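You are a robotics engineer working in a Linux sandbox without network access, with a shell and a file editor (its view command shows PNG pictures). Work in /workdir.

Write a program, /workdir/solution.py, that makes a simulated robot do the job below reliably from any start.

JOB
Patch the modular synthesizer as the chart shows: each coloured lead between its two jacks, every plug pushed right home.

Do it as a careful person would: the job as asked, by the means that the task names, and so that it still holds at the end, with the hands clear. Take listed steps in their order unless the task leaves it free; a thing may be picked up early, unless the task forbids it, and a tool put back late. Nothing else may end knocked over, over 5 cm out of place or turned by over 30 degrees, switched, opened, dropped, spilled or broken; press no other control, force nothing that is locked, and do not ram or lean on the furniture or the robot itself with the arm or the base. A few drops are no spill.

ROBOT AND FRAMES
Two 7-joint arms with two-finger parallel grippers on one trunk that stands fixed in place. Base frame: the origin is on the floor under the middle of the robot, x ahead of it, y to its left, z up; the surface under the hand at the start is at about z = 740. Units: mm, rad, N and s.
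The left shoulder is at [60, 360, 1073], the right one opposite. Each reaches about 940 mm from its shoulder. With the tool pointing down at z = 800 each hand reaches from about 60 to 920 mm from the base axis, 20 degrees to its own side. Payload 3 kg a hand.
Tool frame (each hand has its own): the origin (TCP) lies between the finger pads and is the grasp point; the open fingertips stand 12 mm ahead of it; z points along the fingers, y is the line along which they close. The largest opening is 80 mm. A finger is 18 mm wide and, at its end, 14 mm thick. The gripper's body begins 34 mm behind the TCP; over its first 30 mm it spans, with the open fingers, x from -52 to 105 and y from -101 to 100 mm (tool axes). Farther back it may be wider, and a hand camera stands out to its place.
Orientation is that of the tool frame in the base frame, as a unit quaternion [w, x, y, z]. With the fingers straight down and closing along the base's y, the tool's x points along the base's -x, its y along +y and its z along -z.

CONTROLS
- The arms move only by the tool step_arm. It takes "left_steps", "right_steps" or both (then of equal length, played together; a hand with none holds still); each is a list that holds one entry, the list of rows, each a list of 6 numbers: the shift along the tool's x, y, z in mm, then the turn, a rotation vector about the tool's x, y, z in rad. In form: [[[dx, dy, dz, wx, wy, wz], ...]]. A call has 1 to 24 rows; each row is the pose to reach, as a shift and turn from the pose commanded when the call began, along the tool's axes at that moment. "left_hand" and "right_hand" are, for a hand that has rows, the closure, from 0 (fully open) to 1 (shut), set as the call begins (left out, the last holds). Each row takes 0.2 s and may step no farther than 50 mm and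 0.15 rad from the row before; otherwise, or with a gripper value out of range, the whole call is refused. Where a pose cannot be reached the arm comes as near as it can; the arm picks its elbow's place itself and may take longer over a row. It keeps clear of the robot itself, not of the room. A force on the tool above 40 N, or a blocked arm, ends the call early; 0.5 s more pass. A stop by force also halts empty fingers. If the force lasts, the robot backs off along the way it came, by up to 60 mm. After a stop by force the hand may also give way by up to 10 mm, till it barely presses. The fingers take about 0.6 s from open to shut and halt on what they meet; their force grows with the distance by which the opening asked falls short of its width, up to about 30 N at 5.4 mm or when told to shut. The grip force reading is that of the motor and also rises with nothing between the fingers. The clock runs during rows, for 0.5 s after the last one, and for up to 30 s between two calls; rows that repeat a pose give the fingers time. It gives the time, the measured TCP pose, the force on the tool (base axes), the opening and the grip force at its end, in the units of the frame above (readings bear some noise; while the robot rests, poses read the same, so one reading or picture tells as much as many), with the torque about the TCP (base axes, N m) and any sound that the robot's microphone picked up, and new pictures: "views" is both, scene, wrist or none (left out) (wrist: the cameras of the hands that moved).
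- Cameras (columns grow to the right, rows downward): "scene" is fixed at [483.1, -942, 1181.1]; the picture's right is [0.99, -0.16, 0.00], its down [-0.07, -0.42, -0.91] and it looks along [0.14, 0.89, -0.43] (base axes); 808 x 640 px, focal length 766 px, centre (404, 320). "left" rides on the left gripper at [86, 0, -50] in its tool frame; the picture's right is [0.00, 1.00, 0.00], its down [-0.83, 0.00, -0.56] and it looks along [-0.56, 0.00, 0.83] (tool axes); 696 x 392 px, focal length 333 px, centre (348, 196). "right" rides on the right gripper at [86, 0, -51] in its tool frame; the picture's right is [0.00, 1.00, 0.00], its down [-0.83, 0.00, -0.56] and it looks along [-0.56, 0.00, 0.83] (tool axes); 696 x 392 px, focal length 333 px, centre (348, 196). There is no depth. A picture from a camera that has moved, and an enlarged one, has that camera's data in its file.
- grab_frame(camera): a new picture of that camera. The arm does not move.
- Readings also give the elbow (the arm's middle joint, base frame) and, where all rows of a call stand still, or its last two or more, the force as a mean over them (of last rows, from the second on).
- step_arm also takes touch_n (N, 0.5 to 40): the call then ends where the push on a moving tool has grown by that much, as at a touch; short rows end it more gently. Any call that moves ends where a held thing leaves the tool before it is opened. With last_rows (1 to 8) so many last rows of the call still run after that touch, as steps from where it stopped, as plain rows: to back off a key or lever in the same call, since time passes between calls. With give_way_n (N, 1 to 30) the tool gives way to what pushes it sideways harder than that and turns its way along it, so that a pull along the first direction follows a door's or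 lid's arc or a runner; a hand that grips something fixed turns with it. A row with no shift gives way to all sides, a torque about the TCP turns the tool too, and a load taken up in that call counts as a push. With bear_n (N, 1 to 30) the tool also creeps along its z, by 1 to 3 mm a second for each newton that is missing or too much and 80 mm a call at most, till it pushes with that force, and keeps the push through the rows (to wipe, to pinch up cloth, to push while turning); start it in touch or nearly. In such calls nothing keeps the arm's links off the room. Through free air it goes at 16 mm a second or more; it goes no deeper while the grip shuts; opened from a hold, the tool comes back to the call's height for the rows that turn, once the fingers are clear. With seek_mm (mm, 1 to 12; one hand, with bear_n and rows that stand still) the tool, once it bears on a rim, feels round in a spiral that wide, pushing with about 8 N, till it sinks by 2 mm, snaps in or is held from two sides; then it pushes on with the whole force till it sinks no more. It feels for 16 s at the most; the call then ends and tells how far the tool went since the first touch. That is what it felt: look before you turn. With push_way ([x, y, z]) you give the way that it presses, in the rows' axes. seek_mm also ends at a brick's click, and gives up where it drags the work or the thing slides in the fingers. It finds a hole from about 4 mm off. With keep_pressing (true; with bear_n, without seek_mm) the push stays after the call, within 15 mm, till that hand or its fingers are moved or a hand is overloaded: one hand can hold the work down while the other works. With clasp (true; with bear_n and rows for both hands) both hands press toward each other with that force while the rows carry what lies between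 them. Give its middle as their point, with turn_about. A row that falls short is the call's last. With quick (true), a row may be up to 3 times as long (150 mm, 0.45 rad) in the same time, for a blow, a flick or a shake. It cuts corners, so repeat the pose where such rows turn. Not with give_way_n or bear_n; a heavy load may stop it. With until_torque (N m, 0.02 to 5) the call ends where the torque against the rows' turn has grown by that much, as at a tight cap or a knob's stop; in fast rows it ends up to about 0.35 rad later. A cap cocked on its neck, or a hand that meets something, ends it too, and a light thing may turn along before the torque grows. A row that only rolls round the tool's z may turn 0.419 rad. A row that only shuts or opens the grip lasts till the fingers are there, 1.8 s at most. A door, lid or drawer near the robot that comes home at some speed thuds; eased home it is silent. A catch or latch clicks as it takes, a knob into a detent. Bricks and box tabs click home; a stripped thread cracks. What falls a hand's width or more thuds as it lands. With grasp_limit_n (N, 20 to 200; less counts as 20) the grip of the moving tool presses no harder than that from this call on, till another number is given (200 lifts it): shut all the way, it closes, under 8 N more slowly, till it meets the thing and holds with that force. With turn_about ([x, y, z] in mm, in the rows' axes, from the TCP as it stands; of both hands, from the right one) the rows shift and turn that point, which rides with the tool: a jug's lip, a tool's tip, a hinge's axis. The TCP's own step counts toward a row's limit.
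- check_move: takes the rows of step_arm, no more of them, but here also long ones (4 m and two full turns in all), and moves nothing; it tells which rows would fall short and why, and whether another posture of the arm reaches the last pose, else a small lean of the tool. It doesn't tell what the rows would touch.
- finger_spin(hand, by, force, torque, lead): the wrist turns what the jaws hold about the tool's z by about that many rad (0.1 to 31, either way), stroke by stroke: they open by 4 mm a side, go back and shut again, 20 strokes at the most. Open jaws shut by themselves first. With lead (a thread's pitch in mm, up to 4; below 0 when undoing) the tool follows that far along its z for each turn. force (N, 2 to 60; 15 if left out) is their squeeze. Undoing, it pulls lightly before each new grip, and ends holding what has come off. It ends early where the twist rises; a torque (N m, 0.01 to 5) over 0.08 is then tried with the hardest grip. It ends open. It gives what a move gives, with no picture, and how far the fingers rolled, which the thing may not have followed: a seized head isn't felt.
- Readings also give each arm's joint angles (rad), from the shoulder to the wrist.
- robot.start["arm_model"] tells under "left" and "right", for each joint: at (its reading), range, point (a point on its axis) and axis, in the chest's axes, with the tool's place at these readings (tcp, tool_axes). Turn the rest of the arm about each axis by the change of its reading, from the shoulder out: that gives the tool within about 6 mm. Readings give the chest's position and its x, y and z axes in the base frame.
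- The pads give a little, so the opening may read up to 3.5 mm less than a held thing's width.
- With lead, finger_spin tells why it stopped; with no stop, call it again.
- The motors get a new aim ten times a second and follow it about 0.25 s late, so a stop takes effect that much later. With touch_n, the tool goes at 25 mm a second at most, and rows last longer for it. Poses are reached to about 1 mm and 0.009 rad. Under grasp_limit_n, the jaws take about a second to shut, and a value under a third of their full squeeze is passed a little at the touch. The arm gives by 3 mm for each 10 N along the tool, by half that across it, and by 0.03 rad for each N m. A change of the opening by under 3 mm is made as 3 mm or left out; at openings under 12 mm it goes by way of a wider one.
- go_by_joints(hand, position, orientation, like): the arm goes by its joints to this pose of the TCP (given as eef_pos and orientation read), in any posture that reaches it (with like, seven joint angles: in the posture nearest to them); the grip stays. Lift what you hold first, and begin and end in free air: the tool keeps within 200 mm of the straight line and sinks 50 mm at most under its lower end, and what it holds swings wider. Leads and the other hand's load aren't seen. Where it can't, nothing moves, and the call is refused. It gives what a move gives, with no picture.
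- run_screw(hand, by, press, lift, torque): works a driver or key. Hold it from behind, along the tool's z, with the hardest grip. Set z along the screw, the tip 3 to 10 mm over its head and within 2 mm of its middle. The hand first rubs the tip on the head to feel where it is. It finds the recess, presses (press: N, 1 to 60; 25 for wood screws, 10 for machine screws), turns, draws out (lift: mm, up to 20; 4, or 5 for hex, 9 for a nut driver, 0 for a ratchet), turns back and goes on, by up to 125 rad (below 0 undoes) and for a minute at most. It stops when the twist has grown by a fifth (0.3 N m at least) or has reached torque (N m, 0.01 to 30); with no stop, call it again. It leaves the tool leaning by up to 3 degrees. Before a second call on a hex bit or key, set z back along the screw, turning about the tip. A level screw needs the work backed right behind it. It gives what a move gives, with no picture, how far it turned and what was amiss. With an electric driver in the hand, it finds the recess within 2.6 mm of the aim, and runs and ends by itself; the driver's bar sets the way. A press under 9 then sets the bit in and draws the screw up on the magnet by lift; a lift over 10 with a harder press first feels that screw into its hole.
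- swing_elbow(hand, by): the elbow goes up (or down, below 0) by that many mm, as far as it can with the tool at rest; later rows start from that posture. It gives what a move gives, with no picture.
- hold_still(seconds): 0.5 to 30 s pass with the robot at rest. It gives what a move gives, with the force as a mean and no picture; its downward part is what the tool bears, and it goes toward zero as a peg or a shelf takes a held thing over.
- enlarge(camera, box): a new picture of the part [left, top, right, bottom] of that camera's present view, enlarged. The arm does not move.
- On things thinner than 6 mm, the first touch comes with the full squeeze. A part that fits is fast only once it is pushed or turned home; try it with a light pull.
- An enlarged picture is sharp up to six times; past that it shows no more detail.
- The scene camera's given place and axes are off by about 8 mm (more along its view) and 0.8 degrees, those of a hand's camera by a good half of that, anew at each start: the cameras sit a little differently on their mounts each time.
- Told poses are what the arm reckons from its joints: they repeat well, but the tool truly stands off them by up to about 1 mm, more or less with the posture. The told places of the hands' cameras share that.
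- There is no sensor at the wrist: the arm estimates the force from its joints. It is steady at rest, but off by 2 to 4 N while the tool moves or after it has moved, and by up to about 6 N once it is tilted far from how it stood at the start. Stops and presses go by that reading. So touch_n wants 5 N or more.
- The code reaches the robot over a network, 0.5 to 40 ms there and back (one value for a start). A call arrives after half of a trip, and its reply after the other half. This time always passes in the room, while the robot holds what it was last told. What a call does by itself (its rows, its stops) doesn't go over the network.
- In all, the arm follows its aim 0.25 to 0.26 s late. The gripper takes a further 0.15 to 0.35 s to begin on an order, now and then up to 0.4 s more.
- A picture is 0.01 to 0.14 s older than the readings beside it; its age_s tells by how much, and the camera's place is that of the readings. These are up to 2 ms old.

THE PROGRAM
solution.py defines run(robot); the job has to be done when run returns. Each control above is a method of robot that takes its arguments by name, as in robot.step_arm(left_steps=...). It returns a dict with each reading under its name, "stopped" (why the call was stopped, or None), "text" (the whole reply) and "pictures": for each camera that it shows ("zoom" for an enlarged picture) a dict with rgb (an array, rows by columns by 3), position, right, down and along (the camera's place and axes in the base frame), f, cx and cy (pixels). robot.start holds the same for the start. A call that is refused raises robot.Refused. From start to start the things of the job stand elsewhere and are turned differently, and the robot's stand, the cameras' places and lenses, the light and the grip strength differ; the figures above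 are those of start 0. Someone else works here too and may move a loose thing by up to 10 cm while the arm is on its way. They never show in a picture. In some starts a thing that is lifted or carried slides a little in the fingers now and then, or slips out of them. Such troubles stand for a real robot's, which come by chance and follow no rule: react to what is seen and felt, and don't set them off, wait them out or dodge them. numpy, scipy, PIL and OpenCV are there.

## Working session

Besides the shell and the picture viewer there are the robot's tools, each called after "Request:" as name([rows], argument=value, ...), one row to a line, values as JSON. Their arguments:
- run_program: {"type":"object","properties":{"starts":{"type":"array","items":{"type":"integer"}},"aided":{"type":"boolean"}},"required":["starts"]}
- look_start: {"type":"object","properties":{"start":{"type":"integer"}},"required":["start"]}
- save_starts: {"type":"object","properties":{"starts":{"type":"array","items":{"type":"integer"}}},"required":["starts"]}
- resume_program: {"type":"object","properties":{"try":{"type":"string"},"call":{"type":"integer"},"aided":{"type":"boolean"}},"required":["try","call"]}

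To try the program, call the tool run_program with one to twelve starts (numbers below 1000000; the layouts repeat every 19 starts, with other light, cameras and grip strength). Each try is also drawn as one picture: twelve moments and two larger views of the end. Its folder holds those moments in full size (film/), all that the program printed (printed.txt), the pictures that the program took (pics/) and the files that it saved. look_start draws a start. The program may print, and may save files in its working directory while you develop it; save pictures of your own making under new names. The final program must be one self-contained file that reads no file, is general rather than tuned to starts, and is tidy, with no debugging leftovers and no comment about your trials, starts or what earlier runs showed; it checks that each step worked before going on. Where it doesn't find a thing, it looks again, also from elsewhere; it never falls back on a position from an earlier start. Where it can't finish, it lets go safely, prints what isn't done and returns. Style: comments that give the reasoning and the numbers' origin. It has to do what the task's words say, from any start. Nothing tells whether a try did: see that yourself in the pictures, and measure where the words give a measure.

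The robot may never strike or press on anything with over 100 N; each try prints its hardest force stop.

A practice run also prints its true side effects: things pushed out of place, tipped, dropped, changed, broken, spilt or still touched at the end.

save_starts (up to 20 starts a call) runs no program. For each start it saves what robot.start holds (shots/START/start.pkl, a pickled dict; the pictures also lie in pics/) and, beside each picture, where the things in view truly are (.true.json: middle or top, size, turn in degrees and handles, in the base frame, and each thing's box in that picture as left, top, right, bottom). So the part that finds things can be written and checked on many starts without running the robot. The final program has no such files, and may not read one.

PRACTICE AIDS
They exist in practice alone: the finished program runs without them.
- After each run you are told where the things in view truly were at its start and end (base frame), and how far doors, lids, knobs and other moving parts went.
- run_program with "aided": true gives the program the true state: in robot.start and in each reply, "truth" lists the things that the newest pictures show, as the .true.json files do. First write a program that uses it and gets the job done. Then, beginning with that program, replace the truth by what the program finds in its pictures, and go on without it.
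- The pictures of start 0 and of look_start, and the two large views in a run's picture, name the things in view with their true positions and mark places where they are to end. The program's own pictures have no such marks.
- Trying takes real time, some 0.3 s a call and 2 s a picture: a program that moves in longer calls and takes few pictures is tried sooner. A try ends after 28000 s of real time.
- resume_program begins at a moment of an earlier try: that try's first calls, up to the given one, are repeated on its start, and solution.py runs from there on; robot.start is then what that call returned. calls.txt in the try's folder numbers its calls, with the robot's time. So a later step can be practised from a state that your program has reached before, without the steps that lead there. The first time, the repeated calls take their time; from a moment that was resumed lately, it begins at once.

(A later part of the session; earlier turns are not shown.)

```bash
cd /workdir; cat src/h_job.py
```

```text
# ---------------------------------------------------------------------------- the job

# The giver's fingers, 18 mm wide, cover this much of a plug's body; the inserter's tips stop
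# 4.5 mm short of them, which is more than the two arms' errors together.
GIVER_COVER, FINGER_GAP = 8.5, 4.5
OFFER_TILT = 40.0  # of the offered plug from the vertical: both wrists stay well inside their range
TAKE_LEAN = 10.0  # of the inserter from the plug's axis: keeps its camera off the giver's body
HANG = 345.0  # over the table, a lead held by one plug hangs free
GIVER_SKEWS = (0, 15, -15, 30, -30)  # with more, the plug would end up too far along the pads
HOLD_SKEWS = (0, 20, -20, 40, -40, 55, -55, 68, -68)  # the last takes nearly the full opening
ROUNDS, TRIES_PER_LEAD = 70, 14


def stray(inserter, curl):
    """By how many degrees a lead's second plug comes to lie off the line along which it is trailed.

    The cord keeps about half of the bend in which it lay, and handing it over twists it a little.
    """
    return 12 * SIDE[inserter] - 20 * curl


class Job:
    def __init__(self, robot):
        self.arms = Arms(robot)
        self.panel = self.plan = self.chart = self.scene = None
        self.seated = set()  # the jacks that have their plug
        self.colour = self.holder = self.grasp = None  # the lead in work, who has it, from where
        self.freed = set()  # the leads that have been lifted, and so are not under the case
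        self.caught = set()  # the leads that did not come out from under it at a level pull
        self.tries = dict.fromkeys(HUES, 0)  # rounds spent on each lead; two do it
        self.curl = dict.fromkeys(HUES, 0)  # to which side each lead was bent when it was taken up
        self.unplugged = dict.fromkeys(HUES, 0)
        self.tight = set()  # the jacks whose plugs would not come out again
        self.missed = []  # the grasps that led to nothing since the last that did
        self.relaid = 0  # how often a lead was laid anew since the last plug went in
        self.chance = np.random.default_rng(0)
        self.doubt = False  # whether a plug that counts as in may not be
        self.checked = False  # whether the last look at the plugs found them all home

    # ------------------------------------------------------------------------ looking

    def look_from(self, place, yaw, lean, panel=None):
        """Both hands look from one pose, mirrored, if they reach it; yaw turns them outward."""
        origin, axes = (panel.origin, panel.axes) if panel else (np.zeros(3), np.eye(3))
        goals = {hand: (origin + axes @ np.multiply(place, [1, SIDE[hand], 1]),
                        axes @ upright(-SIDE[hand] * yaw, lean)) for hand in HANDS}
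        goals = {hand: goals[hand] for hand in HANDS
                 if self.arms.spare_reach(hand, *goals[hand]) > 0}
        if goals:
            self.arms.move(goals, 230, opening=0)  # shut fingers hide least
        return [self.arms.look(hand) for hand in goals]

    def find_panel(self):
        """Find the jacks' pattern, then fit it and the cameras' mounts from nearer by."""
        arms, z = self.arms, TABLE_Z + CASE_HEIGHT
        rings = np.empty((0, 3))
        for place, lean in (((680, 200, 1030), 34), ((660, 150, 980), 10), ((540, 150, 980), 25),
                            ((720, 250, 980), 10)):
            for view in self.look_from(place, 0, lean):
                arms.gain[view.hand] = arms.gain[view.hand] * white_balance(view.rgb)
                rings = np.vstack([rings, find_rings(view, z, (400, 950), (-450, 450))])
            panel = match_panel(rings, z)
            if panel:
                break
        else:
            raise Trouble("the synthesizer was not found")
        # Different turns and leans are what tell a camera's mounting error from the panel's place.
        views = [view for pose in (((-40, 160, 110), 0, -10), ((10, 160, 130), 0, 30),
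                                   ((10, 160, 120), 85, 10), ((10, 160, 140), 170, 30),
                                   ((30, 170, 110), 170, -5))
                 for view in self.look_from(*pose, panel)]
        for _ in range(2):  # with the mounts roughly known, rings farther off are recognised too
            panel, mounts, misfit = calibrate(views, panel)
        if misfit > 0.5:  # pixels
            raise Trouble("the pictures of the panel do not agree")
        self.panel, self.plan, arms.mount = panel, panel_plan(views, panel), mounts

    def find_chart(self):
        """Read the chart: a reading with every colour stands, any other must come out twice."""
        readings = []
        # The chart leans on a stand behind the case; leaning back, the cameras look ahead at it.
        for place, lean in (((-130, 160, 390), -22), ((-130, 200, 330), -30),
                            ((-60, 150, 350), -15)):
            for view in self.look_from(place, 5, lean, self.panel):
                tiles = [self.arms.enlarge(view.hand, (column, 225), 278)
                         for column in (170, 348, 526)]
                chart = read_chart(tiles)
                if chart and (len(chart) == len(HUES) or chart in readings):
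                    self.chart = chart
                    return
                readings.append(chart)
        raise Trouble("the chart could not be read")

    def survey(self, colours):
        """Look over the table, from more and more places until each lead has shown a plug."""
        arms, views = self.arms, []
        x = np.clip(self.panel.origin[0] - 50, 560, 680)
        for number, pose in enumerate((((x, 260, 1050), 0, 34), ((620, 260, 1050), 0, 0),
                                       ((440, 160, 1050), 0, 34), ((640, 330, 1000), 80, 25))):
            views += self.look_from(*pose)
            if number == 0:
                self.panel = track_panel(views, self.panel, self.plan)
                if self.scene is None:
                    arms.wall = find_wall(views[0], self.panel.table)
            begun = [colour for colour in self.chart if self.anchor(colour) is not None]
            self.scene = Scene(views, self.panel, begun)
            shown = [len(self.scene.plugs(colour)) for colour in colours]
            wanted = [len(self.open_jacks(colour)) if number == 0 else 1 for colour in colours]
            if np.all(np.array(shown) >= wanted):
                break

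    # ------------------------------------------------------------------------ planning

    def open_jacks(self, colour):
        return [jack for jack in self.chart[colour] if jack not in self.seated]

    def anchor(self, colour):
        """The jack that holds one plug of this lead, or None."""
        return next((jack for jack in self.chart[colour] if jack in self.seated), None)

    def pinned(self, colour):
        return colour not in self.freed and self.scene.meets_case(colour)

    def whim(self, colour):
        """A random cost for a lead that resists, so that one vain choice is not made for ever."""
        return self.chance.random() * np.clip(self.tries[colour] - 2, 0, 3)

    def clear(self, place, axes, gap=7):
        """Whether a hand on the table keeps off the wall, the case and the plugs that are in."""
        panel = self.panel
        if place[1] > self.arms.wall - 125:  # the forearm bulges that far
            return False
        if place[2] > panel.z and panel.distance(place) < 0:
            return panel.local(place)[0] < KNOBS_X - 30
        points = place + UNDERSIDE @ axes.T
        low = points[points[:, 2] < panel.z + BODY + SLEEVE + 10]
        to_plugs = np.linalg.norm((low[:, None] - panel.jacks[list(self.seated)])[..., :2], axis=2)
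        return (np.all(panel.distance(points[points[:, 2] < panel.z + 7]) > gap)
                and np.all(to_plugs > gap + BODY_RADIUS))

    def winds(self, grasp):
        """Whether the wrist would have to straighten a plugged-in lead by turning it further round.

        Its cord would then wind about the fingers.
        """
        bend = wrap(heading(grasp.facing * grasp.way) - 180 - self.panel.yaw) + grasp.skew
        twist = self.arms.attitude(grasp.hand, grasp.place, grasp.axes)[1] - self.panel.yaw
        return not -90 < SIDE[grasp.hand] * (bend - twist) < 270

    def grasp_cost(self, colour, grasp):
        """The lower the better; infinite if the hand can't get there.

        Costs are scaled so that 2.5 is worth the extra round that laying a lead anew takes.
        """
        hand, place, axes = grasp.hand, grasp.place, grasp.axes
        if (min(self.arms.spare_reach(hand, place + rise * UP, axes) for rise in (0, 80)) < 5
                or not self.clear(place, axes)
                or (self.anchor(colour) is not None and self.winds(grasp))):
            return np.inf
        crowded = np.clip(6 - self.scene.room(colour, grasp.footprint()), 0, 4)
        crowded += 6 * self.scene.in_own_way(colour, grasp)
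        missed = sum(np.linalg.norm(grasp.point - other.point) < 30 and grasp.back == other.back
                     for other in self.missed)
        cramped = max(place[1] - self.arms.wall + 180, -SIDE[hand] * place[1] - 60, 0)
        return abs(grasp.skew) / 20 + crowded + 3 * missed + cramped / 100

    def insertion_axes(self, hand, jack, cord_heading, way, spare=0):
        """How the hand best stands over a jack with the plug upright, or None if it can't.

        The cord leaves the fingers on the side away from the camera and should point to where the
        rest of the lead is. way is the plug's axis in the tool.
        """
        sine = np.cross(way, UP)
        lean = from_rotvec(unit(sine) * np.arcsin(np.linalg.norm(sine)))
        place = self.panel.jacks[jack] + 25 * UP
        best = (np.inf, None)
        for yaw in range(-180, 180, 10):
            axes = upright(yaw) @ lean
            off = abs(self.arms.attitude(hand, place, axes)[1] - cord_heading)
            if self.arms.spare_reach(hand, place, axes) > spare and off < best[0]:
                best = (off, axes)
        return best[1]

    def cord_heading(self, hand, jack, anchor):
        """Where a plug's cord should point: to the robot, or just in front of the other plug."""
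        if anchor is None:
            return -SIDE[hand] * 180
        toward = heading(self.panel.jacks[anchor] - self.panel.jacks[jack])
        return toward + 30 * np.sign(toward)

    def best_way(self, colour, plugs, jacks, anchor):
        """The cheapest (cost, grasp, jack) that brings one of the plugs into one of the jacks."""
        best = (np.inf, None, None)
        for inserter, jack in itertools.product(HANDS, jacks):
            # The plug sits aslant in the hand, which adds reach; count on 7 of the 10 degrees.
            ways = [turn("y", -lean)[:, 2] for lean in (0, 7)]
            tight, too_far = (self.insertion_axes(inserter, jack, 0, way, 5) is None
                              for way in ways)
            if too_far:
                continue
            # Working from the inserter's own side across, the cord trails behind its hand. And
            # from the front row, a first plug leaves more cord to reach the open table.
            other, = set(self.chart[colour]) - {jack}
            outward = SIDE[inserter] * (JACK_XY[jack, 1] - JACK_XY[other, 1]) > 0
            awkward = (1.5 * tight + 0.5 * (outward != (anchor is None)) + 0.5 * self.whim(colour)
                       + 0.3 * (anchor is None and JACK_XY[jack, 0] > 0))
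            for plug, skew in itertools.product(plugs, GIVER_SKEWS):
                floor = self.panel.floor(plug.front)
                grasp = PlugGrasp(OTHER[inserter], plug, GIVER_COVER - 9, 1, skew, floor)
                cost = self.grasp_cost(colour, grasp) + awkward + 1 - plug.match
                if anchor is None:
                    cost += abs(stray(inserter, self.scene.curl(colour, plug))) / 40
                best = min(best, (cost, grasp, jack), key=lambda way: way[0])
        return best

    def best_hold(self, colour):
        """The cheapest (cost, grasp) that gets hold of the lead at all, by plug or by cord."""
        grasps = [PlugGrasp(hand, plug, BODY / 2, facing, skew, self.panel.floor(plug.front))
                  for plug in self.scene.plugs(colour) for hand in HANDS for facing in (1, -1)
                  for skew in HOLD_SKEWS]
        best = min(((self.grasp_cost(colour, grasp), grasp) for grasp in grasps),
                   key=lambda hold: hold[0], default=(np.inf, None))
        plugs, anchored = self.scene.plugs(colour), self.anchor(colour) is not None
        if best[0] < 2 or (anchored and not plugs):
            return best
        on_table, on_panel = self.scene.on_table[colour], self.scene.on_panel[colour]
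        for points in [on_table] if anchored else [on_table, on_panel]:
            for point in points[::len(points) // 60 + 1]:
                stretch, floor = cord_near(points, point), self.panel.floor(point)
                end = min(plugs, key=lambda plug: np.linalg.norm(plug.middle - point), default=None)
                to_end = np.linalg.norm(end.middle - point) if end else 70
                if not stretch or to_end < 30 or (anchored and to_end > 107):
                    continue
                # Held by its middle, a lead would come down with its plugs side by side.
                awkward = 2 + abs(to_end - 70) / 50 + 2 * (floor > self.panel.table)
                for hand, sign, skew in itertools.product(HANDS, (1, -1), HOLD_SKEWS):
                    grasp = CordGrasp(hand, stretch[0], sign * stretch[1], skew, floor, end)
                    if abs(skew) / 20 + awkward < best[0]:
                        best = min(best, (self.grasp_cost(colour, grasp) + awkward, grasp),
                                   key=lambda hold: hold[0])
        return best

    def best_sleeve(self, colour):
        """The cheapest (cost, grasp) round a sleeve. The inner leg leaves the case at its front."""
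        grasps = [PlugGrasp(hand, plug, BODY + SLEEVE + 0.5, 1, 0, self.panel.table)
                  for plug in self.scene.plugs(colour) for hand in HANDS]
        costs = [self.grasp_cost(colour, grasp) + self.whim(colour)
                 + (abs(self.panel.local(grasp.point)[1]) - CASE_Y) / 10 for grasp in grasps]
        return min(zip(costs, grasps), key=lambda hold: hold[0], default=(np.inf, None))

    def landing(self, colour, anchor, hold=None):
        """The best place for a lead's loose plug while its other plug is in the jack anchor.

        There a giver can get it and, if given, the grasp hold can lay it down.
        """
        other, = set(self.chart[colour]) - {anchor}
        best = (np.inf, None)
        for angle in np.arange(-40, 41, 10) + 180 + self.panel.yaw:
            # The cord goes 50 mm up from the plug and 130 down, which leaves this much to lie flat.
            front = self.panel.jacks[anchor] + (215 if hold else 195) * level(angle)
            way = level(angle if hold else angle - 23 * self.curl[colour])
< truncated lines 264-609 >
...)
        twist = -SIDE[hand] * 180 + aim + 15 * (self.whim(colour) - self.whim(colour))
        way, axes = level(180 + aim), self.insertion_axes(hand, jack, twist, held.way)
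        if axes is None:
            raise Trouble(f"the {hand} hand can't reach the {colour} jack")
        # Set down farther out than the cord reaches, the second plug is dragged the last bit.
        for ahead in range(290, 190, -10):
            start = at_height(target + ahead * way, self.panel.table + HANG)
            if (start[0] > TABLE_FRONT and start[1] < arms.wall - 170
                    and SIDE[hand] * start[1] > -170 and arms.spare_reach(hand, start, axes) > 0):
                break
        arms.go(hand, start, axes, speed=150)
        arms.go(hand, start - 60 * UP - 10 * way, speed=100)
        arms.go(hand, start - 170 * UP - 120 * way, speed=110)
        return axes

    def see_held(self, view, colour, held):
        """The plug's pose in the hand. The jaws centre it; it can only slide or swing in them."""
        def doubts(plug):
            seen = plug.seen_from(view.tool)
            shift = seen.middle - held.middle
            slid = shift @ held.way
            return [slid / 4, *(shift - slid * held.way) / 0.7, *(seen.way - held.way) / 0.05]

        guesses = [Plug(held.front + slid * held.way, held.way) for slid in (0, 4, -4)]
        fits = [fit_plug([view], colour, guess.carried_by(view.tool), doubts) for guess in guesses]
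        plug = max(fits, key=lambda plug: plug.match)
        if plug.match < 0.4 and self.arms.opening(view.hand) < 8:
            raise Trouble(f"the {colour} plug is no longer in the hand")
        return plug.seen_from(view.tool) if plug.match > 0.4 else held

    def see_jack(self, view, jack):
        """The jack's place by its own ring, else by the rings round it, else by the panel's fit."""
        jacks = self.panel.jacks
        offsets = {index: view.on_plane(pixel, self.panel.z) - jacks[index]
                   for index, pixel in zip(*sight_jacks(view, self.panel))
                   if index not in self.seated}
        return jacks[jack] + offsets.get(jack, np.median(list(offsets.values()) or [0.0], axis=0))

    def insert(self, hand, colour, jack, held, axes):
        """Put the held plug's pin on the jack by sight, let it find the hole, and push it home."""
        arms = self.arms
        over = 70 * UP - axes @ held.tip  # the pin then passes over the plugs that are in
        arms.go(hand, self.panel.jacks[jack] + over, axes, speed=110)
        panel, self.panel = self.panel, track_panel([arms.look(hand)], self.panel, self.plan)
        target, snaps = self.panel.jacks[jack], arms.count("snap")
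        if self.panel is not panel:
            arms.go(hand, target + over, speed=80)
        for attempt in range(3):
            arms.go(hand, target + 16 * UP - axes @ held.tip, axes, speed=80)
            view = arms.look(hand, target + 15 * UP, 130)
            held, target = self.see_held(view, colour, held), self.see_jack(view, jack)
            now = arms.pose(hand)[1]
            arms.go(hand, target + 3 * UP - now @ held.tip, speed=40)
            arms.call("step_arm", **{hand + "_steps": [[[0.0] * 6] * 4]}, bear_n=12,
                      seek_mm=4 + attempt, push_way=(-UP @ now).tolist())
            view = arms.look(hand, target + 10 * UP, 80)
            held = self.see_held(view, colour, held)
            miss = held.carried_by(view.tool).tip - target
            log("    insert", colour, jack, "snap", arms.count("snap") > snaps, "proud", round(miss[2] + PIN, 2), "off", miss, "match", round(held.match, 2))
            in_hole = -PIN - 4 < miss[2] < -2.5 and np.hypot(*miss[:2]) < 4
            if in_hole or arms.count("snap") > snaps:
                break
            # A pin that seems to be down in the bare panel has swung aside in the fingers.
            if attempt == 2 or miss[2] < -2.5:
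                arms.go(hand, arms.pose(hand)[0] + 70 * UP, speed=80)
                raise Trouble(f"the {colour} plug did not go into its jack")
        proud = np.clip(miss[2] + PIN, 0, PIN)
        force = HOME_FORCE if arms.count("snap") > snaps else 24  # all that the pads pass on
        arms.press(hand, force, proud + 3, arms.force(hand))
        arms.grip(hand, 19)
        self.holder = None
        self.seated.add(jack)
        self.relaid = 0
        log("NOTE pressed", arms.count("snap") > snaps)
        if arms.count("snap") == snaps:
            self.doubt = True
            self.press_home(hand, target, min(proud, 5))
        self.rise(hand, self.panel.z + 195)

    def press_home(self, hand, jack_place, proud):
        """Push on a standing plug's shoulder, fingers shut round its sleeve: that can't slide."""
        arms = self.arms
        axes = upright(heading(-arms.pose(hand)[1][:, 0]))
        place = jack_place + (max(proud, 0) + BODY + FINGERTIP + 1.5) * UP
        arms.go(hand, place, axes, speed=60, opening=19)
        unloaded = arms.force(hand)
        arms.grip(hand, 0)
        arms.press(hand, 30, proud + 6, unloaded)
        arms.grip(hand, 19)
        log("NOTE home", arms.heard[-1:])

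    def reach_over(self, jack):
        """Bring the nearer hand over a plug that is in, fingers open. Returns it and its axes."""
        arms, target = self.arms, self.panel.jacks[jack]
        hand = "left" if target[1] > 0 else "right"
        axes = self.insertion_axes(hand, jack, -SIDE[hand] * 180, turn("y", -TAKE_LEAN)[:, 2])
        if axes is None:
            raise Trouble("no hand reaches the jack")
        self.park(OTHER[hand])
        arms.go(hand, target + [-30, 0, 170], axes, opening=22)
        arms.go(hand, target + 75 * UP - 5 * axes[:, 2], speed=100)
        return hand, axes

    def unplug(self, colour, jack):
        """Pull a lead's one plug out again and lift it. Returns the hand and the plug in it."""
        arms, target = self.arms, self.panel.jacks[jack]
        hand, axes = self.reach_over(jack)
        place = target + (GIVER_COVER + FINGER_GAP + 7) * UP - 5 * axes[:, 2]
        arms.go(hand, place, speed=25, touch_n=10)
        held = Plug(target, -UP).seen_from(arms.pose(hand))
        self.doubt = True  # till it is known whether the plug is in or out
        if not 8.5 < arms.grip(hand, 0) < 12.5:
            raise Trouble(f"the {colour} plug could not be gripped in its jack")
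        # With more than this, the pads slide off the plug and the case begins to lift.
        if arms.go(hand, place + 30 * UP, speed=15, touch_n=16) or arms.opening(hand) < 8.5:
            self.tight.add(jack)
            raise Trouble(f"the {colour} plug sits too tight to be pulled out")
        self.holder, self.doubt = hand, False
        self.seated.discard(jack)
        self.lift(hand)
        return hand, held

    def check_plugs(self):
        """Look at the plugs that are in: from behind, where no cord hangs, then from the front.

        One that is out is to be done again, one that stands proud is pressed home.
        """
        unsure = {jack: colour for colour, pair in self.chart.items()
                  for jack in pair if jack in self.seated}
        proud, places, shown = {}, {}, dict.fromkeys(unsure, 0.0)
        for pose in (((50, 150, 130), 180, 5), ((-50, 150, 130), 0, 0), ((20, 200, 130), 110, 5)):
            for view in self.look_from(*pose, self.panel) if unsure else ():
                for jack in [jack for jack in unsure if SIDE[view.hand] * JACK_XY[jack, 1] > -30]:
                    colour, place = unsure[jack], self.see_jack(view, jack)
                    close = self.arms.look(view.hand, place + 15 * UP, 90)
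                    plug = fit_standing(close, colour, place)
                    axis = place + np.arange(4.0, BODY)[:, None] * UP
                    shown[jack] = max(shown[jack], close.sample(close.mask(colour), axis).mean())
                    log("    check", jack, colour, round(plug.match, 2), plug.front - place, round(shown[jack], 2))
                    if plug.match > 0.6:
                        proud[jack], places[jack] = plug.front[2] - self.panel.z, place
                        del unsure[jack]
        out = {jack for jack in unsure if shown[jack] < 0.4}
        self.seated -= out
        self.doubt = False
        loose = [jack for jack in proud if proud[jack] > 2.0]
        for jack in loose:
            hand = self.reach_over(jack)[0]
            self.press_home(hand, places[jack], proud[jack])
            self.rise(hand, self.panel.z + 195)
        self.checked = not out and not loose

    # ------------------------------------------------------------------------ the whole

    def advance(self, colours):
        """One round: plug one plug in, or lay one lead where that will be possible."""
        begun = [colour for colour in colours if self.anchor(colour) is not None]
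        colours = begun[:1] or colours
        self.survey(colours)
        colour, grasp, jack = self.choose(colours)
        self.colour, anchor = colour, self.anchor(colour)
        self.tries[colour] += 1
        log("ROUND", colour, "anchor", anchor, "jack", jack, grasp and (grasp.hand, grasp.point, round(heading(grasp.way)), grasp.skew, bool(grasp.plug)), "pinned", self.pinned(colour))
        sleeve = self.along_case(colour)
        if grasp is None and sleeve is not None and (self.relaid < 3 or anchor in self.tight):
            self.relaid += 1
            return self.rake(colour, sleeve)
        if grasp is None and (anchor is None or anchor in self.tight):
            raise Trouble(f"the {colour} lead lies nowhere that a hand can take it")
        if grasp is None:
            # The loose plug is out of reach: begin the lead again, every other time from scratch.
            jack, anchor = anchor, None
            hand, held = self.unplug(colour, jack)
            self.unplugged[colour] += 1
            if self.unplugged[colour] % 2 == 0:
                return self.lay_out(hand, colour)
        else:
            if anchor is None and jack is not None:
                self.curl[colour] = self.scene.curl(colour, grasp.plug)
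            grasp = self.pick(colour, grasp)
            if jack is None:
                self.relaid += 1
                if anchor is None:
                    return self.lay_out(grasp.hand, colour)
                return self.drag_out(colour, grasp)
            hand, held = OTHER[grasp.hand], self.hand_over(grasp.hand, colour)
        if anchor is None:
            axes = self.trail(hand, colour, jack, held)
        else:
            axes = self.insertion_axes(hand, jack, self.cord_heading(hand, jack, anchor), held.way)
            if axes is None:
                raise Trouble(f"the {hand} hand can't reach the {colour} jack")
        self.insert(hand, colour, jack, held, axes)

    def withdraw(self, hand):
        """Put down what the hand holds, or just open it, and get it up and out of the way."""
        arms = self.arms
        place, axes = arms.pose(hand)
        if hand == self.holder and arms.opening(hand) > 0.7:
            anchor = self.anchor(self.colour)
            if anchor is None and self.colour in self.freed:
                self.lift(hand)
                self.lay_out(hand, self.colour)
            elif anchor is None:  # still caught under the case, which any pull would drag along
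                self.put_down(hand, place, axes)
            elif hand == self.grasp.hand:  # back the way it came, which untwists the cord
                if place[2] > self.grasp.place[2] + 130:
                    arms.unwind(hand, self.grasp.place + 130 * UP, self.grasp.axes)
                self.put_down(hand, self.grasp.place, self.grasp.axes)
            else:
                arms.go(hand, at_height(place, max(place[2], self.panel.z + 110)), speed=80)
                ahead = -self.panel.axes[:, 0]
                arms.unwind(hand, self.panel.jacks[anchor] + 140 * ahead + 110 * UP, upright(0))
                self.put_down(hand, self.panel.jacks[anchor] + 205 * ahead, upright(0))
        elif place[2] < 1130:
            if arms.opening(hand) > 0.7:
                arms.grip(hand, max(arms.opening(hand), 20))
            back = place - 50 * axes[:, 2]
            with contextlib.suppress(Trouble):  # at the end of its reach it falls short
                arms.go(hand, back, speed=80)
            arms.go(hand, arms.within_reach(hand, at_height(back, max(place[2] + 30, 1000))))
        self.park(hand)

    def recover(self):
        """Free both hands and park them: the empty one first, as it may be in the other's way."""
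        for hand in sorted(HANDS, key=lambda hand: hand == self.holder):
            for _ in range(3):
                try:
                    self.withdraw(hand)
                    break
                except (Trouble, self.arms.robot.Refused) as trouble:
                    log("TROUBLE in recovery", trouble)
                    print(f"While freeing the {hand} hand, {trouble}.")
                    self.holder = None if hand == self.holder else self.holder
        self.holder = None

    def left_to_do(self):
        return [colour for colour in self.chart if self.open_jacks(colour)]

    def attempt(self, step, *arguments):
        """Do a step and return True, or else say what went wrong and free the hands."""
        try:
            step(*arguments)
            return True
        except (Trouble, self.arms.robot.Refused) as trouble:
            log("TROUBLE", trouble)
            snap("trouble")
            print(f"Trying anew, as {trouble}.")
            self.recover()
            return False

    def patch(self):
        """Work through the leads, and stop once a look at all plugs finds nothing to put right."""
        for _ in range(ROUNDS):
            colours = [colour for colour in self.left_to_do()
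                       if self.tries[colour] < TRIES_PER_LEAD]
            pops = self.arms.count("pop")
            if self.doubt or (not colours and not self.checked):
                self.attempt(self.check_plugs)
            elif not colours:
                return
            else:
                self.checked = False
                if self.attempt(self.advance, colours):
                    self.missed.clear()
            self.doubt |= self.arms.count("pop") > pops

    def run(self):
        for step in (self.find_panel, self.find_chart):
            if not any(self.attempt(step) for _ in range(3)):
                print("Not done: no lead is patched.")
                return
        log("PANEL", self.panel.origin, self.panel.yaw, {h: (m[:3], np.degrees(m[3:])) for h, m in self.arms.mount.items()})
        self.patch()
        self.recover()
        log("WALL", self.arms.wall)
        if self.left_to_do():
            print(f"Not done: the {' and the '.join(self.left_to_do())} lead.")
        else:
            print("All leads are patched." if self.checked else "Not done: a plug may stand proud.")


def run(robot):
    Job(robot).run()
```

```bash
cd /workdir; sed -n 255,615p src/h_job.py
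```

```text
        There a giver can get it and, if given, the grasp hold can lay it down.
        """
        other, = set(self.chart[colour]) - {anchor}
        best = (np.inf, None)
        for angle in np.arange(-40, 41, 10) + 180 + self.panel.yaw:
            # The cord goes 50 mm up from the plug and 130 down, which leaves this much to lie flat.
            front = self.panel.jacks[anchor] + (215 if hold else 195) * level(angle)
            way = level(angle if hold else angle - 23 * self.curl[colour])
            plug = Plug(at_height(front, self.panel.table + BODY_RADIUS), way)
            line = plug.front - np.arange(-40, 61, 10)[:, None] * way
            cost = (min(self.best_way(colour, [plug], [other], anchor)[0], 9) + self.whim(colour)
                    + abs(angle - 180 - self.panel.yaw) / 25 - self.scene.room(colour, line) / 10
                    + max(TABLE_FRONT - front[0], 0) / 10)
            if hold:
                cost += min(self.grasp_cost(colour, hold.moved_to(plug, 0)), 20)
            best = min(best, (cost, plug), key=lambda landing: landing[0])
        return best[1]

    def choose(self, colours):
        """The lead to do next, with (grasp, jack); jack is None if it must be laid anew first.

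        Loops hang forward over the front row, so that row is filled first. A lead that lies on the
        panel or under the case goes before all, and one with another lead across its plugs waits.
        """
        plans = []
        for colour in colours:
            anchor = self.anchor(colour)
            cost, grasp, jack = self.best_way(colour, self.scene.plugs(colour),
                                              self.open_jacks(colour), anchor)
            if cost > 2.5:
                hold_cost, hold = self.best_hold(colour)
                hold_cost += 2 * self.relaid
                if hold_cost + 2.5 < cost:
                    cost, grasp, jack = hold_cost + 0.5, hold, None
            if colour in self.caught and self.pinned(colour):
                sleeve_cost, sleeve = self.best_sleeve(colour)
                if sleeve_cost < 8:
                    cost, grasp, jack = 0, sleeve, None
            if (cost > 8 or len(self.missed) > 3) and anchor not in (None, *self.tight):
                grasp = None
            cost += 1.5 * sum(JACK_XY[jack, 0] > 0 for jack in self.chart[colour])
            cost += 0.7 * max(self.tries[colour] - 2, 0)
            cost -= 6 * self.scene.lies_on_panel(colour) + 2 * self.pinned(colour)
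            plans.append((cost, colour, grasp, jack))
        return min(plans, key=lambda plan: plan[0])[1:]

    # ------------------------------------------------------------------------ picking up

    def park(self, hand):
        """Get an empty hand out of the other's way."""
        place = np.array([430, min(self.arms.wall - 170, 440) if hand == "left" else -470, 1150])
        if np.linalg.norm(self.arms.pose(hand)[0] - place) > 20:
            self.arms.unwind(hand, place, upright(0, 10))

    def rise(self, hand, z):
        """Straight up out of whatever is round the fingers, then on to the height z."""
        arms = self.arms
        place = arms.pose(hand)[0]
        arms.go(hand, place + 45 * UP, speed=90)
        arms.go(hand, arms.within_reach(hand, at_height(place, z)), speed=150)

    def aim(self, colour, grasp):
        """Look from both sides of the grasp and correct it: the lead may have been moved since."""
        arms, hand, views = self.arms, grasp.hand, []
        for side in (-35, 35):
            place = grasp.place + 70 * UP + side * grasp.axes[:, 1]
            arms.go(hand, arms.within_reach(hand, place, grasp.axes), grasp.axes,
                    opening=grasp.opening)
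            views.append(arms.look(hand))
        # Seen from nearer by, the lead may call for a little more or less skew.
        skews = [grasp.skew] + [skew for skew in (GIVER_SKEWS if grasp.giving else HOLD_SKEWS)
                                if 0 < abs(skew - grasp.skew) <= 20]
        if grasp.plug:
            plug = locate_plug(views, colour, grasp.plug, grasp.floor)
            options = [grasp.moved_to(plug, skew) for skew in skews if plug]
            log("    aimed", plug and (plug.front, plug.way * 57, round(plug.match, 2), grasp.hovers))
        else:
            points = [view.on_plane(np.argwhere(view.mask(colour))[:, ::-1], grasp.point[2])
                      for view in views]
            stretch = cord_near(np.vstack(points), grasp.point)
            options = [CordGrasp(hand, stretch[0], grasp.way, skew, grasp.floor, grasp.end)
                       for skew in skews if stretch]
        if not options:
            raise Trouble(f"the {colour} lead is not where it was")
        for option in options:
            pose = option.place, option.axes
            if self.clear(*pose, 3) and arms.spare_reach(hand, *pose) > -15:
                return option
        raise Trouble(f"the {colour} lead is too close to the case")

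    def straddle(self, colour, grasp):
        """Bring the open fingers down, one on each side of the lead.

        If one of them lands on something, as on the lead's other plug, they come down in front of
        the pin instead and slide back along the plug, which pushes its neighbour away.
        """
        arms, hand = self.arms, grasp.hand
        past_pin = grasp.back + PIN + 9 + 8 if grasp.plug else None  # half a finger, and 8 to spare
        for run_up in (0, past_pin, past_pin + 25) if grasp.plug else (0,):
            grasp = self.aim(colour, grasp)
            place = grasp.place + (run_up and run_up * unit(at_height(grasp.plug.way, 0)))
            if not self.clear(place, grasp.axes, 3):
                break
            arms.go(hand, place + 45 * UP, grasp.axes, speed=110, opening=grasp.opening)
            arms.go(hand, place + 15 * UP, speed=80)
            arms.touch_down(hand, place + 1.5 * grasp.hovers * UP)
            z = arms.pose(hand)[0][2]
            if z < place[2] + 2.4:  # on a cord it would be 4 mm
                if run_up:
                    arms.go(hand, at_height(place, z + 1.2), speed=25)
                    arms.go(hand, at_height(grasp.place, z + 1.2), speed=30)
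                return grasp
        raise Trouble(f"the fingers find no room beside the {colour} lead")

    def pick(self, colour, grasp):
        """Take hold of a lead, and lift it unless its other plug is in. Returns the grasp made."""
        arms, hand = self.arms, grasp.hand
        self.park(OTHER[hand])
        arms.go(hand, grasp.place + 190 * UP, grasp.axes)  # over the loops that stand on the panel
        self.missed.append(grasp)
        grasp = self.straddle(colour, grasp)
        width = arms.grip(hand, 0)
        if not (8.5 if grasp.plug and not grasp.by_sleeve else 0.7) < width < 12.5:
            arms.grip(hand, grasp.opening)
            raise Trouble(f"the fingers closed to {width:.1f} mm, which is not the {colour} lead")
        self.holder, self.grasp = hand, grasp
        if self.pinned(colour) and grasp.floor < self.panel.z - 10:
            self.draw_out(colour, grasp)
        self.freed.add(colour)
        if self.anchor(colour) is None:
            self.lift(hand)
        return grasp

    def holding_spot(self, hand, beside):
        """Where a hand can press the case down, 200 mm clear of the other, which is at beside.

        That is behind the jacks or between their rows, on a seam of the 68 mm modules.
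        """
        panel = self.panel
        for x, y in itertools.product((65, 18), (0, 68, 136)):
            spot = panel.place([x, SIDE[hand] * y, FINGERTIP])
            if (SIDE[hand] * (spot[1] - beside[1]) > 200
                    and self.arms.spare_reach(hand, spot, upright(panel.yaw)) > 10
                    and all(np.linalg.norm(spot - panel.jacks[jack]) > 34 for jack in self.seated)):
                return spot
        return None

    def hold_case(self, hand, spot, force):
        arms, axes = self.arms, upright(self.panel.yaw)
        if np.linalg.norm(arms.pose(hand)[0] - spot) > 30:
            arms.go(hand, arms.within_reach(hand, spot + 150 * UP, axes), axes, opening=14)
        for _ in range(3):
            arms.go(hand, spot + 12 * UP, speed=90)
            unloaded = arms.force(hand)
            arms.touch_down(hand, spot)
            arms.press(hand, force, 6, unloaded)
            if arms.force(hand)[2] > unloaded[2] + 0.6 * force:
                return
        raise Trouble("the case could not be held down")

    def way_out(self, grasp):
        """Where to pull a lead to from under the case: low, and along its plug lest it slip."""
        hand, start = grasp.hand, grasp.place + 14 * UP  # over the other leads' plugs
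        away = heading(grasp.way) if grasp.plug and grasp.way[0] < 0 else 180
        best = (-np.inf, start)
        for swerve in (0, 15, -15, 30, -30, 50, -50):
            # Pulled by one end, a loop 130 mm deep needs twice that.
            for length in range(20, 261, 20):
                place = start + length * level(away + swerve)
                if not (self.clear(place, grasp.axes) and place[0] > 260
                        and min(SIDE[hand] * start[1] - 20, 40) < SIDE[hand] * place[1] < 520
                        and self.arms.spare_reach(hand, place, grasp.axes) > -30):
                    break
                best = max(best, (length - abs(swerve), place), key=lambda pull: pull[0])
        return best[1]

    def way_up(self, grasp):
        """The (place, axes, speed) that pull a lead straight up the case's front by its sleeve.

        That takes the weight off the foot that stands on the cord. The hand turns round and leans
        till the plug points nearly up: its shoulder then bears on the pads, and it can't slide.
        """
        panel = self.panel
        y = np.clip(panel.local(grasp.point)[1], 10 - CASE_Y, CASE_Y - 10)
        over = panel.place([CASE_X[0] - 14, y, 20])
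        return [(grasp.place + 0.3 * (over - grasp.place), None, 60),
                (over, upright(panel.yaw + 180, 55), 60),
                (at_height(over, panel.table + HANG + 60), None, 40)]  # the far plug comes last

    def draw_out(self, colour, grasp):
        """Draw a lead out from under the case and up, while the other hand holds the case down."""
        arms, hand, helper = self.arms, grasp.hand, OTHER[grasp.hand]
        unloaded, spot, jolted = arms.force(hand), self.holding_spot(helper, grasp.place), True
        self.caught.add(colour)  # till it is out
        if not grasp.by_sleeve:
            # The case rolls on the cord; 14 N is nearly three times what that drags it with.
            force, out = 14, self.way_out(grasp)
            goals = [(grasp.place + 14 * UP, None, 60), (out, None, 90),
                     (self.above(hand, out), None, 150)]
        elif spot is not None:
            force, goals = 5, self.way_up(grasp)  # the helper only keeps the case from rising
        else:
            raise Trouble("there is no place to hold the case down at")
        for _ in range(7):
            if spot is not None and jolted:
                self.hold_case(helper, spot, force)
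            # The case rocks on the cord, and a jolt ends both the pull and the hold.
            place, axes, speed = goals[0]
            jolted = arms.go(hand, place, axes, speed=speed, pressing=True)
            goals = goals if jolted else goals[1:]
            if not goals:
                break
        if goals or arms.force(hand)[2] < unloaded[2] - (11 if grasp.by_sleeve else 7):
            raise Trouble(f"the {colour} lead is caught under the case")
        self.withdraw(helper)

    def above(self, hand, place):
        """Where a lead that is taken up at this place hangs free."""
        y = SIDE[hand] * np.clip(SIDE[hand] * place[1], -80, 450)
        return self.arms.within_reach(hand, (max(place[0], 420), y, self.panel.table + HANG))

    def lift(self, hand):
        """Lift a lead till it hangs free, and bring it in front of the case."""
        place = self.above(hand, self.arms.pose(hand)[0])
        front = np.clip(self.panel.jacks[:, 0].min() - 100, TABLE_FRONT, place[0])
        for goal in (place, (front, *place[1:])):
            if np.linalg.norm(self.arms.pose(hand)[0] - goal) > 10:
                self.arms.go(hand, goal, speed=150)

    def put_down(self, hand, place, axes):
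        """Take what the hand holds to this place on the table, and let go of it there."""
        arms, table = self.arms, self.panel.table
        arms.go(hand, at_height(place, min(arms.pose(hand)[0][2], table + 65)), axes, speed=130)
        arms.go(hand, at_height(place, table + 16), speed=25, touch_n=6)
        arms.grip(hand, 30)
        self.holder = None
        if arms.pose(hand)[0][2] > table + 25:
            # The plug stands between the fingers. Going straight up, they could hook its cord.
            place = place - [50, 0, 0]
            arms.go(hand, at_height(place, table + 45), speed=80, opening=60)
        arms.go(hand, at_height(place, table + 220))

    def lay_out(self, hand, colour):
        """Lay the lead across the free table in front of the case, its far plug toward a giver."""
        xs = np.maximum(self.panel.jacks[:, 0].min() - [160, 130, 190, 220], TABLE_FRONT + 70)
        lines = [np.linspace([x, -80 * SIDE[hand], 0], [x, 220 * SIDE[hand], 0], 16) for x in xs]
        line = max(lines, key=lambda line: self.scene.room(colour, line))
        if SIDE[hand] * self.panel.jacks[list(self.chart[colour]), 1].sum() < 0:
            line = line[::-1]  # this hand will be the giver
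        self.arms.unwind(hand, at_height(line[0], self.panel.table + HANG), upright(0))
        self.put_down(hand, line[-1], upright(0))

    def drag_out(self, colour, grasp):
        """Lay the loose plug of a lead whose other plug is in where a giver gets it."""
        laid = grasp.moved_to(self.landing(colour, self.anchor(colour), grasp), 0)
        self.arms.go(grasp.hand, grasp.place + 55 * UP, speed=100)
        self.put_down(grasp.hand, laid.place, laid.axes)

    def along_case(self, colour):
        """The sleeve of a loose plug that lies close in front of the case, in the panel's axes."""
        for plug in self.scene.plugs(colour):
            x, y, z = sleeve = self.panel.local(plug.front - (BODY + SLEEVE / 2) * plug.way)
            if z < 0 and -80 < x - CASE_X[0] < 0 and abs(y) < CASE_Y + 40:
                return sleeve
        return None

    def rake(self, colour, sleeve):
        """Sweep a plug away from the case with shut fingers, where open ones have no room."""
        arms, panel = self.arms, self.panel
        # They come down behind the nearest stretch of the lead that is 40 mm off the case.
        points = np.vstack([panel.local(self.scene.on_table[colour]), [sleeve] * 10])
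        too_near = np.maximum(points[:, 0] - CASE_X[0] + 40, 0)
        costs = np.linalg.norm(points - sleeve, axis=1) + 9 * too_near
        x, y, _ = np.median(points[np.argsort(costs)[:10]], axis=0)
        start = panel.place([min(x + 20, CASE_X[0] - 24), y, FINGERTIP + 2 - CASE_HEIGHT])
        end = panel.place([CASE_X[0] - 115, sleeve[1], 0])
        # Leaning back, the gripper's body stays off the case and its camera off the table.
        hand, axes = "left" if start[1] > 0 else "right", upright(panel.yaw, -15)
        self.park(OTHER[hand])
        arms.go(hand, start + [-20, 0, 170], axes, opening=0)
        arms.go(hand, start + 70 * UP, speed=90)
        arms.touch_down(hand, start)
        arms.go(hand, arms.pose(hand)[0] - 20 * panel.axes[:, 0], speed=25, touch_n=9)
        arms.go(hand, at_height(end, arms.pose(hand)[0][2] + 0.5), speed=25, touch_n=9)
        arms.go(hand, arms.pose(hand)[0] + [10, 0, 10], speed=40)
        self.rise(hand, panel.z + 195)

    # ------------------------------------------------------------------------ handing over

    def hand_over(self, giver, colour):
        """The other hand takes the plug from behind. Returns its pose in that hand."""
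        arms, inserter, anchor = self.arms, OTHER[giver], self.anchor(colour)
        if anchor is None:
            point = np.array([min(self.panel.origin[0] - 130, 540), 0.0, self.panel.table + HANG])
        else:
            # In front of the plug that is in, and near enough for the cord to stay slack.
            point = self.panel.place([-115, JACK_XY[anchor, 1] + 40 * SIDE[giver], 140])
            point[1] = SIDE[giver] * min(SIDE[giver] * point[1], 100)
            arms.go(giver, arms.pose(giver)[0] + [15, 0, 130], speed=150)
        outward = SIDE[giver] * unit(np.cross(UP, point))  # square to the way from the trunk
        sine, cosine = np.sin(np.radians(OFFER_TILT)), np.cos(np.radians(OFFER_TILT))
        way, normal = outward * sine - UP * cosine, outward * cosine + UP * sine
        offer = np.stack([way, np.cross(way, normal), -normal], 1)
        take = np.stack([normal, np.cross(way, normal), way], 1) @ turn("y", TAKE_LEAN)
        meant = np.array([GIVER_COVER - 9, 0, FINGERTIP - BODY_RADIUS])  # its front, in the giver
        arms.unwind(giver, point - offer @ meant, offer)
        offered = arms.pose(giver)
        expected = Plug(meant, [1, 0, 0]).carried_by(offered)

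        # Two views with one orientation: what is left of the mount's error then nearly cancels.
        views = []
        for side in (-100, 100):
            place = expected.front + take @ [0, side * np.sign(take[0, 1]), -125]
            arms.go(inserter, place, take, opening=32)
            views.append(arms.look(inserter, expected.middle, 90))

        def doubts(plug):  # the jaws centre the plug; it can only slide or swing between them
            seen = plug.seen_from(offered)
            return [*(seen.front - meant) / [8, 2.5, 4], *seen.way[1:] / [0.05, 0.25]]

        guesses = [Plug(meant + [slid, 0, 0], [1, 0, swung]).carried_by(offered)
                   for slid in (0, 5, -5) for swung in (0, 0.25)]
        plug = max((fit_plug(views, colour, guess, doubts, 5.0) for guess in guesses),
                   key=lambda plug: plug.match)
        cover = plug.seen_from(offered).front[0] + 9
        log("    offered", round(plug.match, 2), plug.seen_from(offered).front, plug.seen_from(offered).way * 57)
        if plug.match < 0.5 or cover > 14.5 or plug.way @ way < np.cos(np.radians(20)):
            raise Trouble(f"the {colour} plug does not sit right in the {giver} hand")

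        # The pads then touch the body from 5 mm ahead of the TCP, 7 mm to either side.
        back = max(cover, GIVER_COVER) + FINGER_GAP + 7
        place = plug.front - back * plug.way - 5 * take[:, 2]
        arms.go(inserter, place - 45 * way + 15 * normal)  # from above: the cord droops below
        arms.go(inserter, place - 8 * way + 3 * normal, speed=60)
        arms.go(inserter, place, speed=20, touch_n=8)
        held = plug.seen_from(arms.pose(inserter))
        width = arms.grip(inserter, 0)
        if not 8.5 < width < 12.0 or held.front[2] > 31:
            arms.grip(inserter, 32)
            arms.go(inserter, place - 100 * way)
            raise Trouble(f"the {inserter} hand did not get the {colour} plug")
        self.holder = inserter
        arms.grip(giver, 30)
        arms.go(giver, arms.pose(giver)[0] + 100 * normal + 50 * way, speed=120)
        self.park(giver)
        return Plug(held.front * [1, 0, 1], held.way * [1, 0, 1])

    # ------------------------------------------------------------------------ plugging in

    def trail(self, hand, colour, jack, held):
        """Bring the first plug over its jack so that the second lies down where a giver gets it."""
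        arms, target = self.arms, self.panel.jacks[jack]
        aim = wrap(heading(self.landing(colour, jack).front - target) - 180)
        aim = np.clip(aim - stray(hand, self.curl[colour]), -50, 50)
        twist = -SIDE[hand] * 180 + aim + 15 * (self.whim(colour) - self.whim(colour))
        way, axes = level(180 + aim), self.insertion_axes(hand, jack, twist, held.way)
        if axes is None:
            raise Trouble(f"the {hand} hand can't reach the {colour} jack")
        # Set down farther out than the cord reaches, the second plug is dragged the last bit.
        for ahead in range(290, 190, -10):
```

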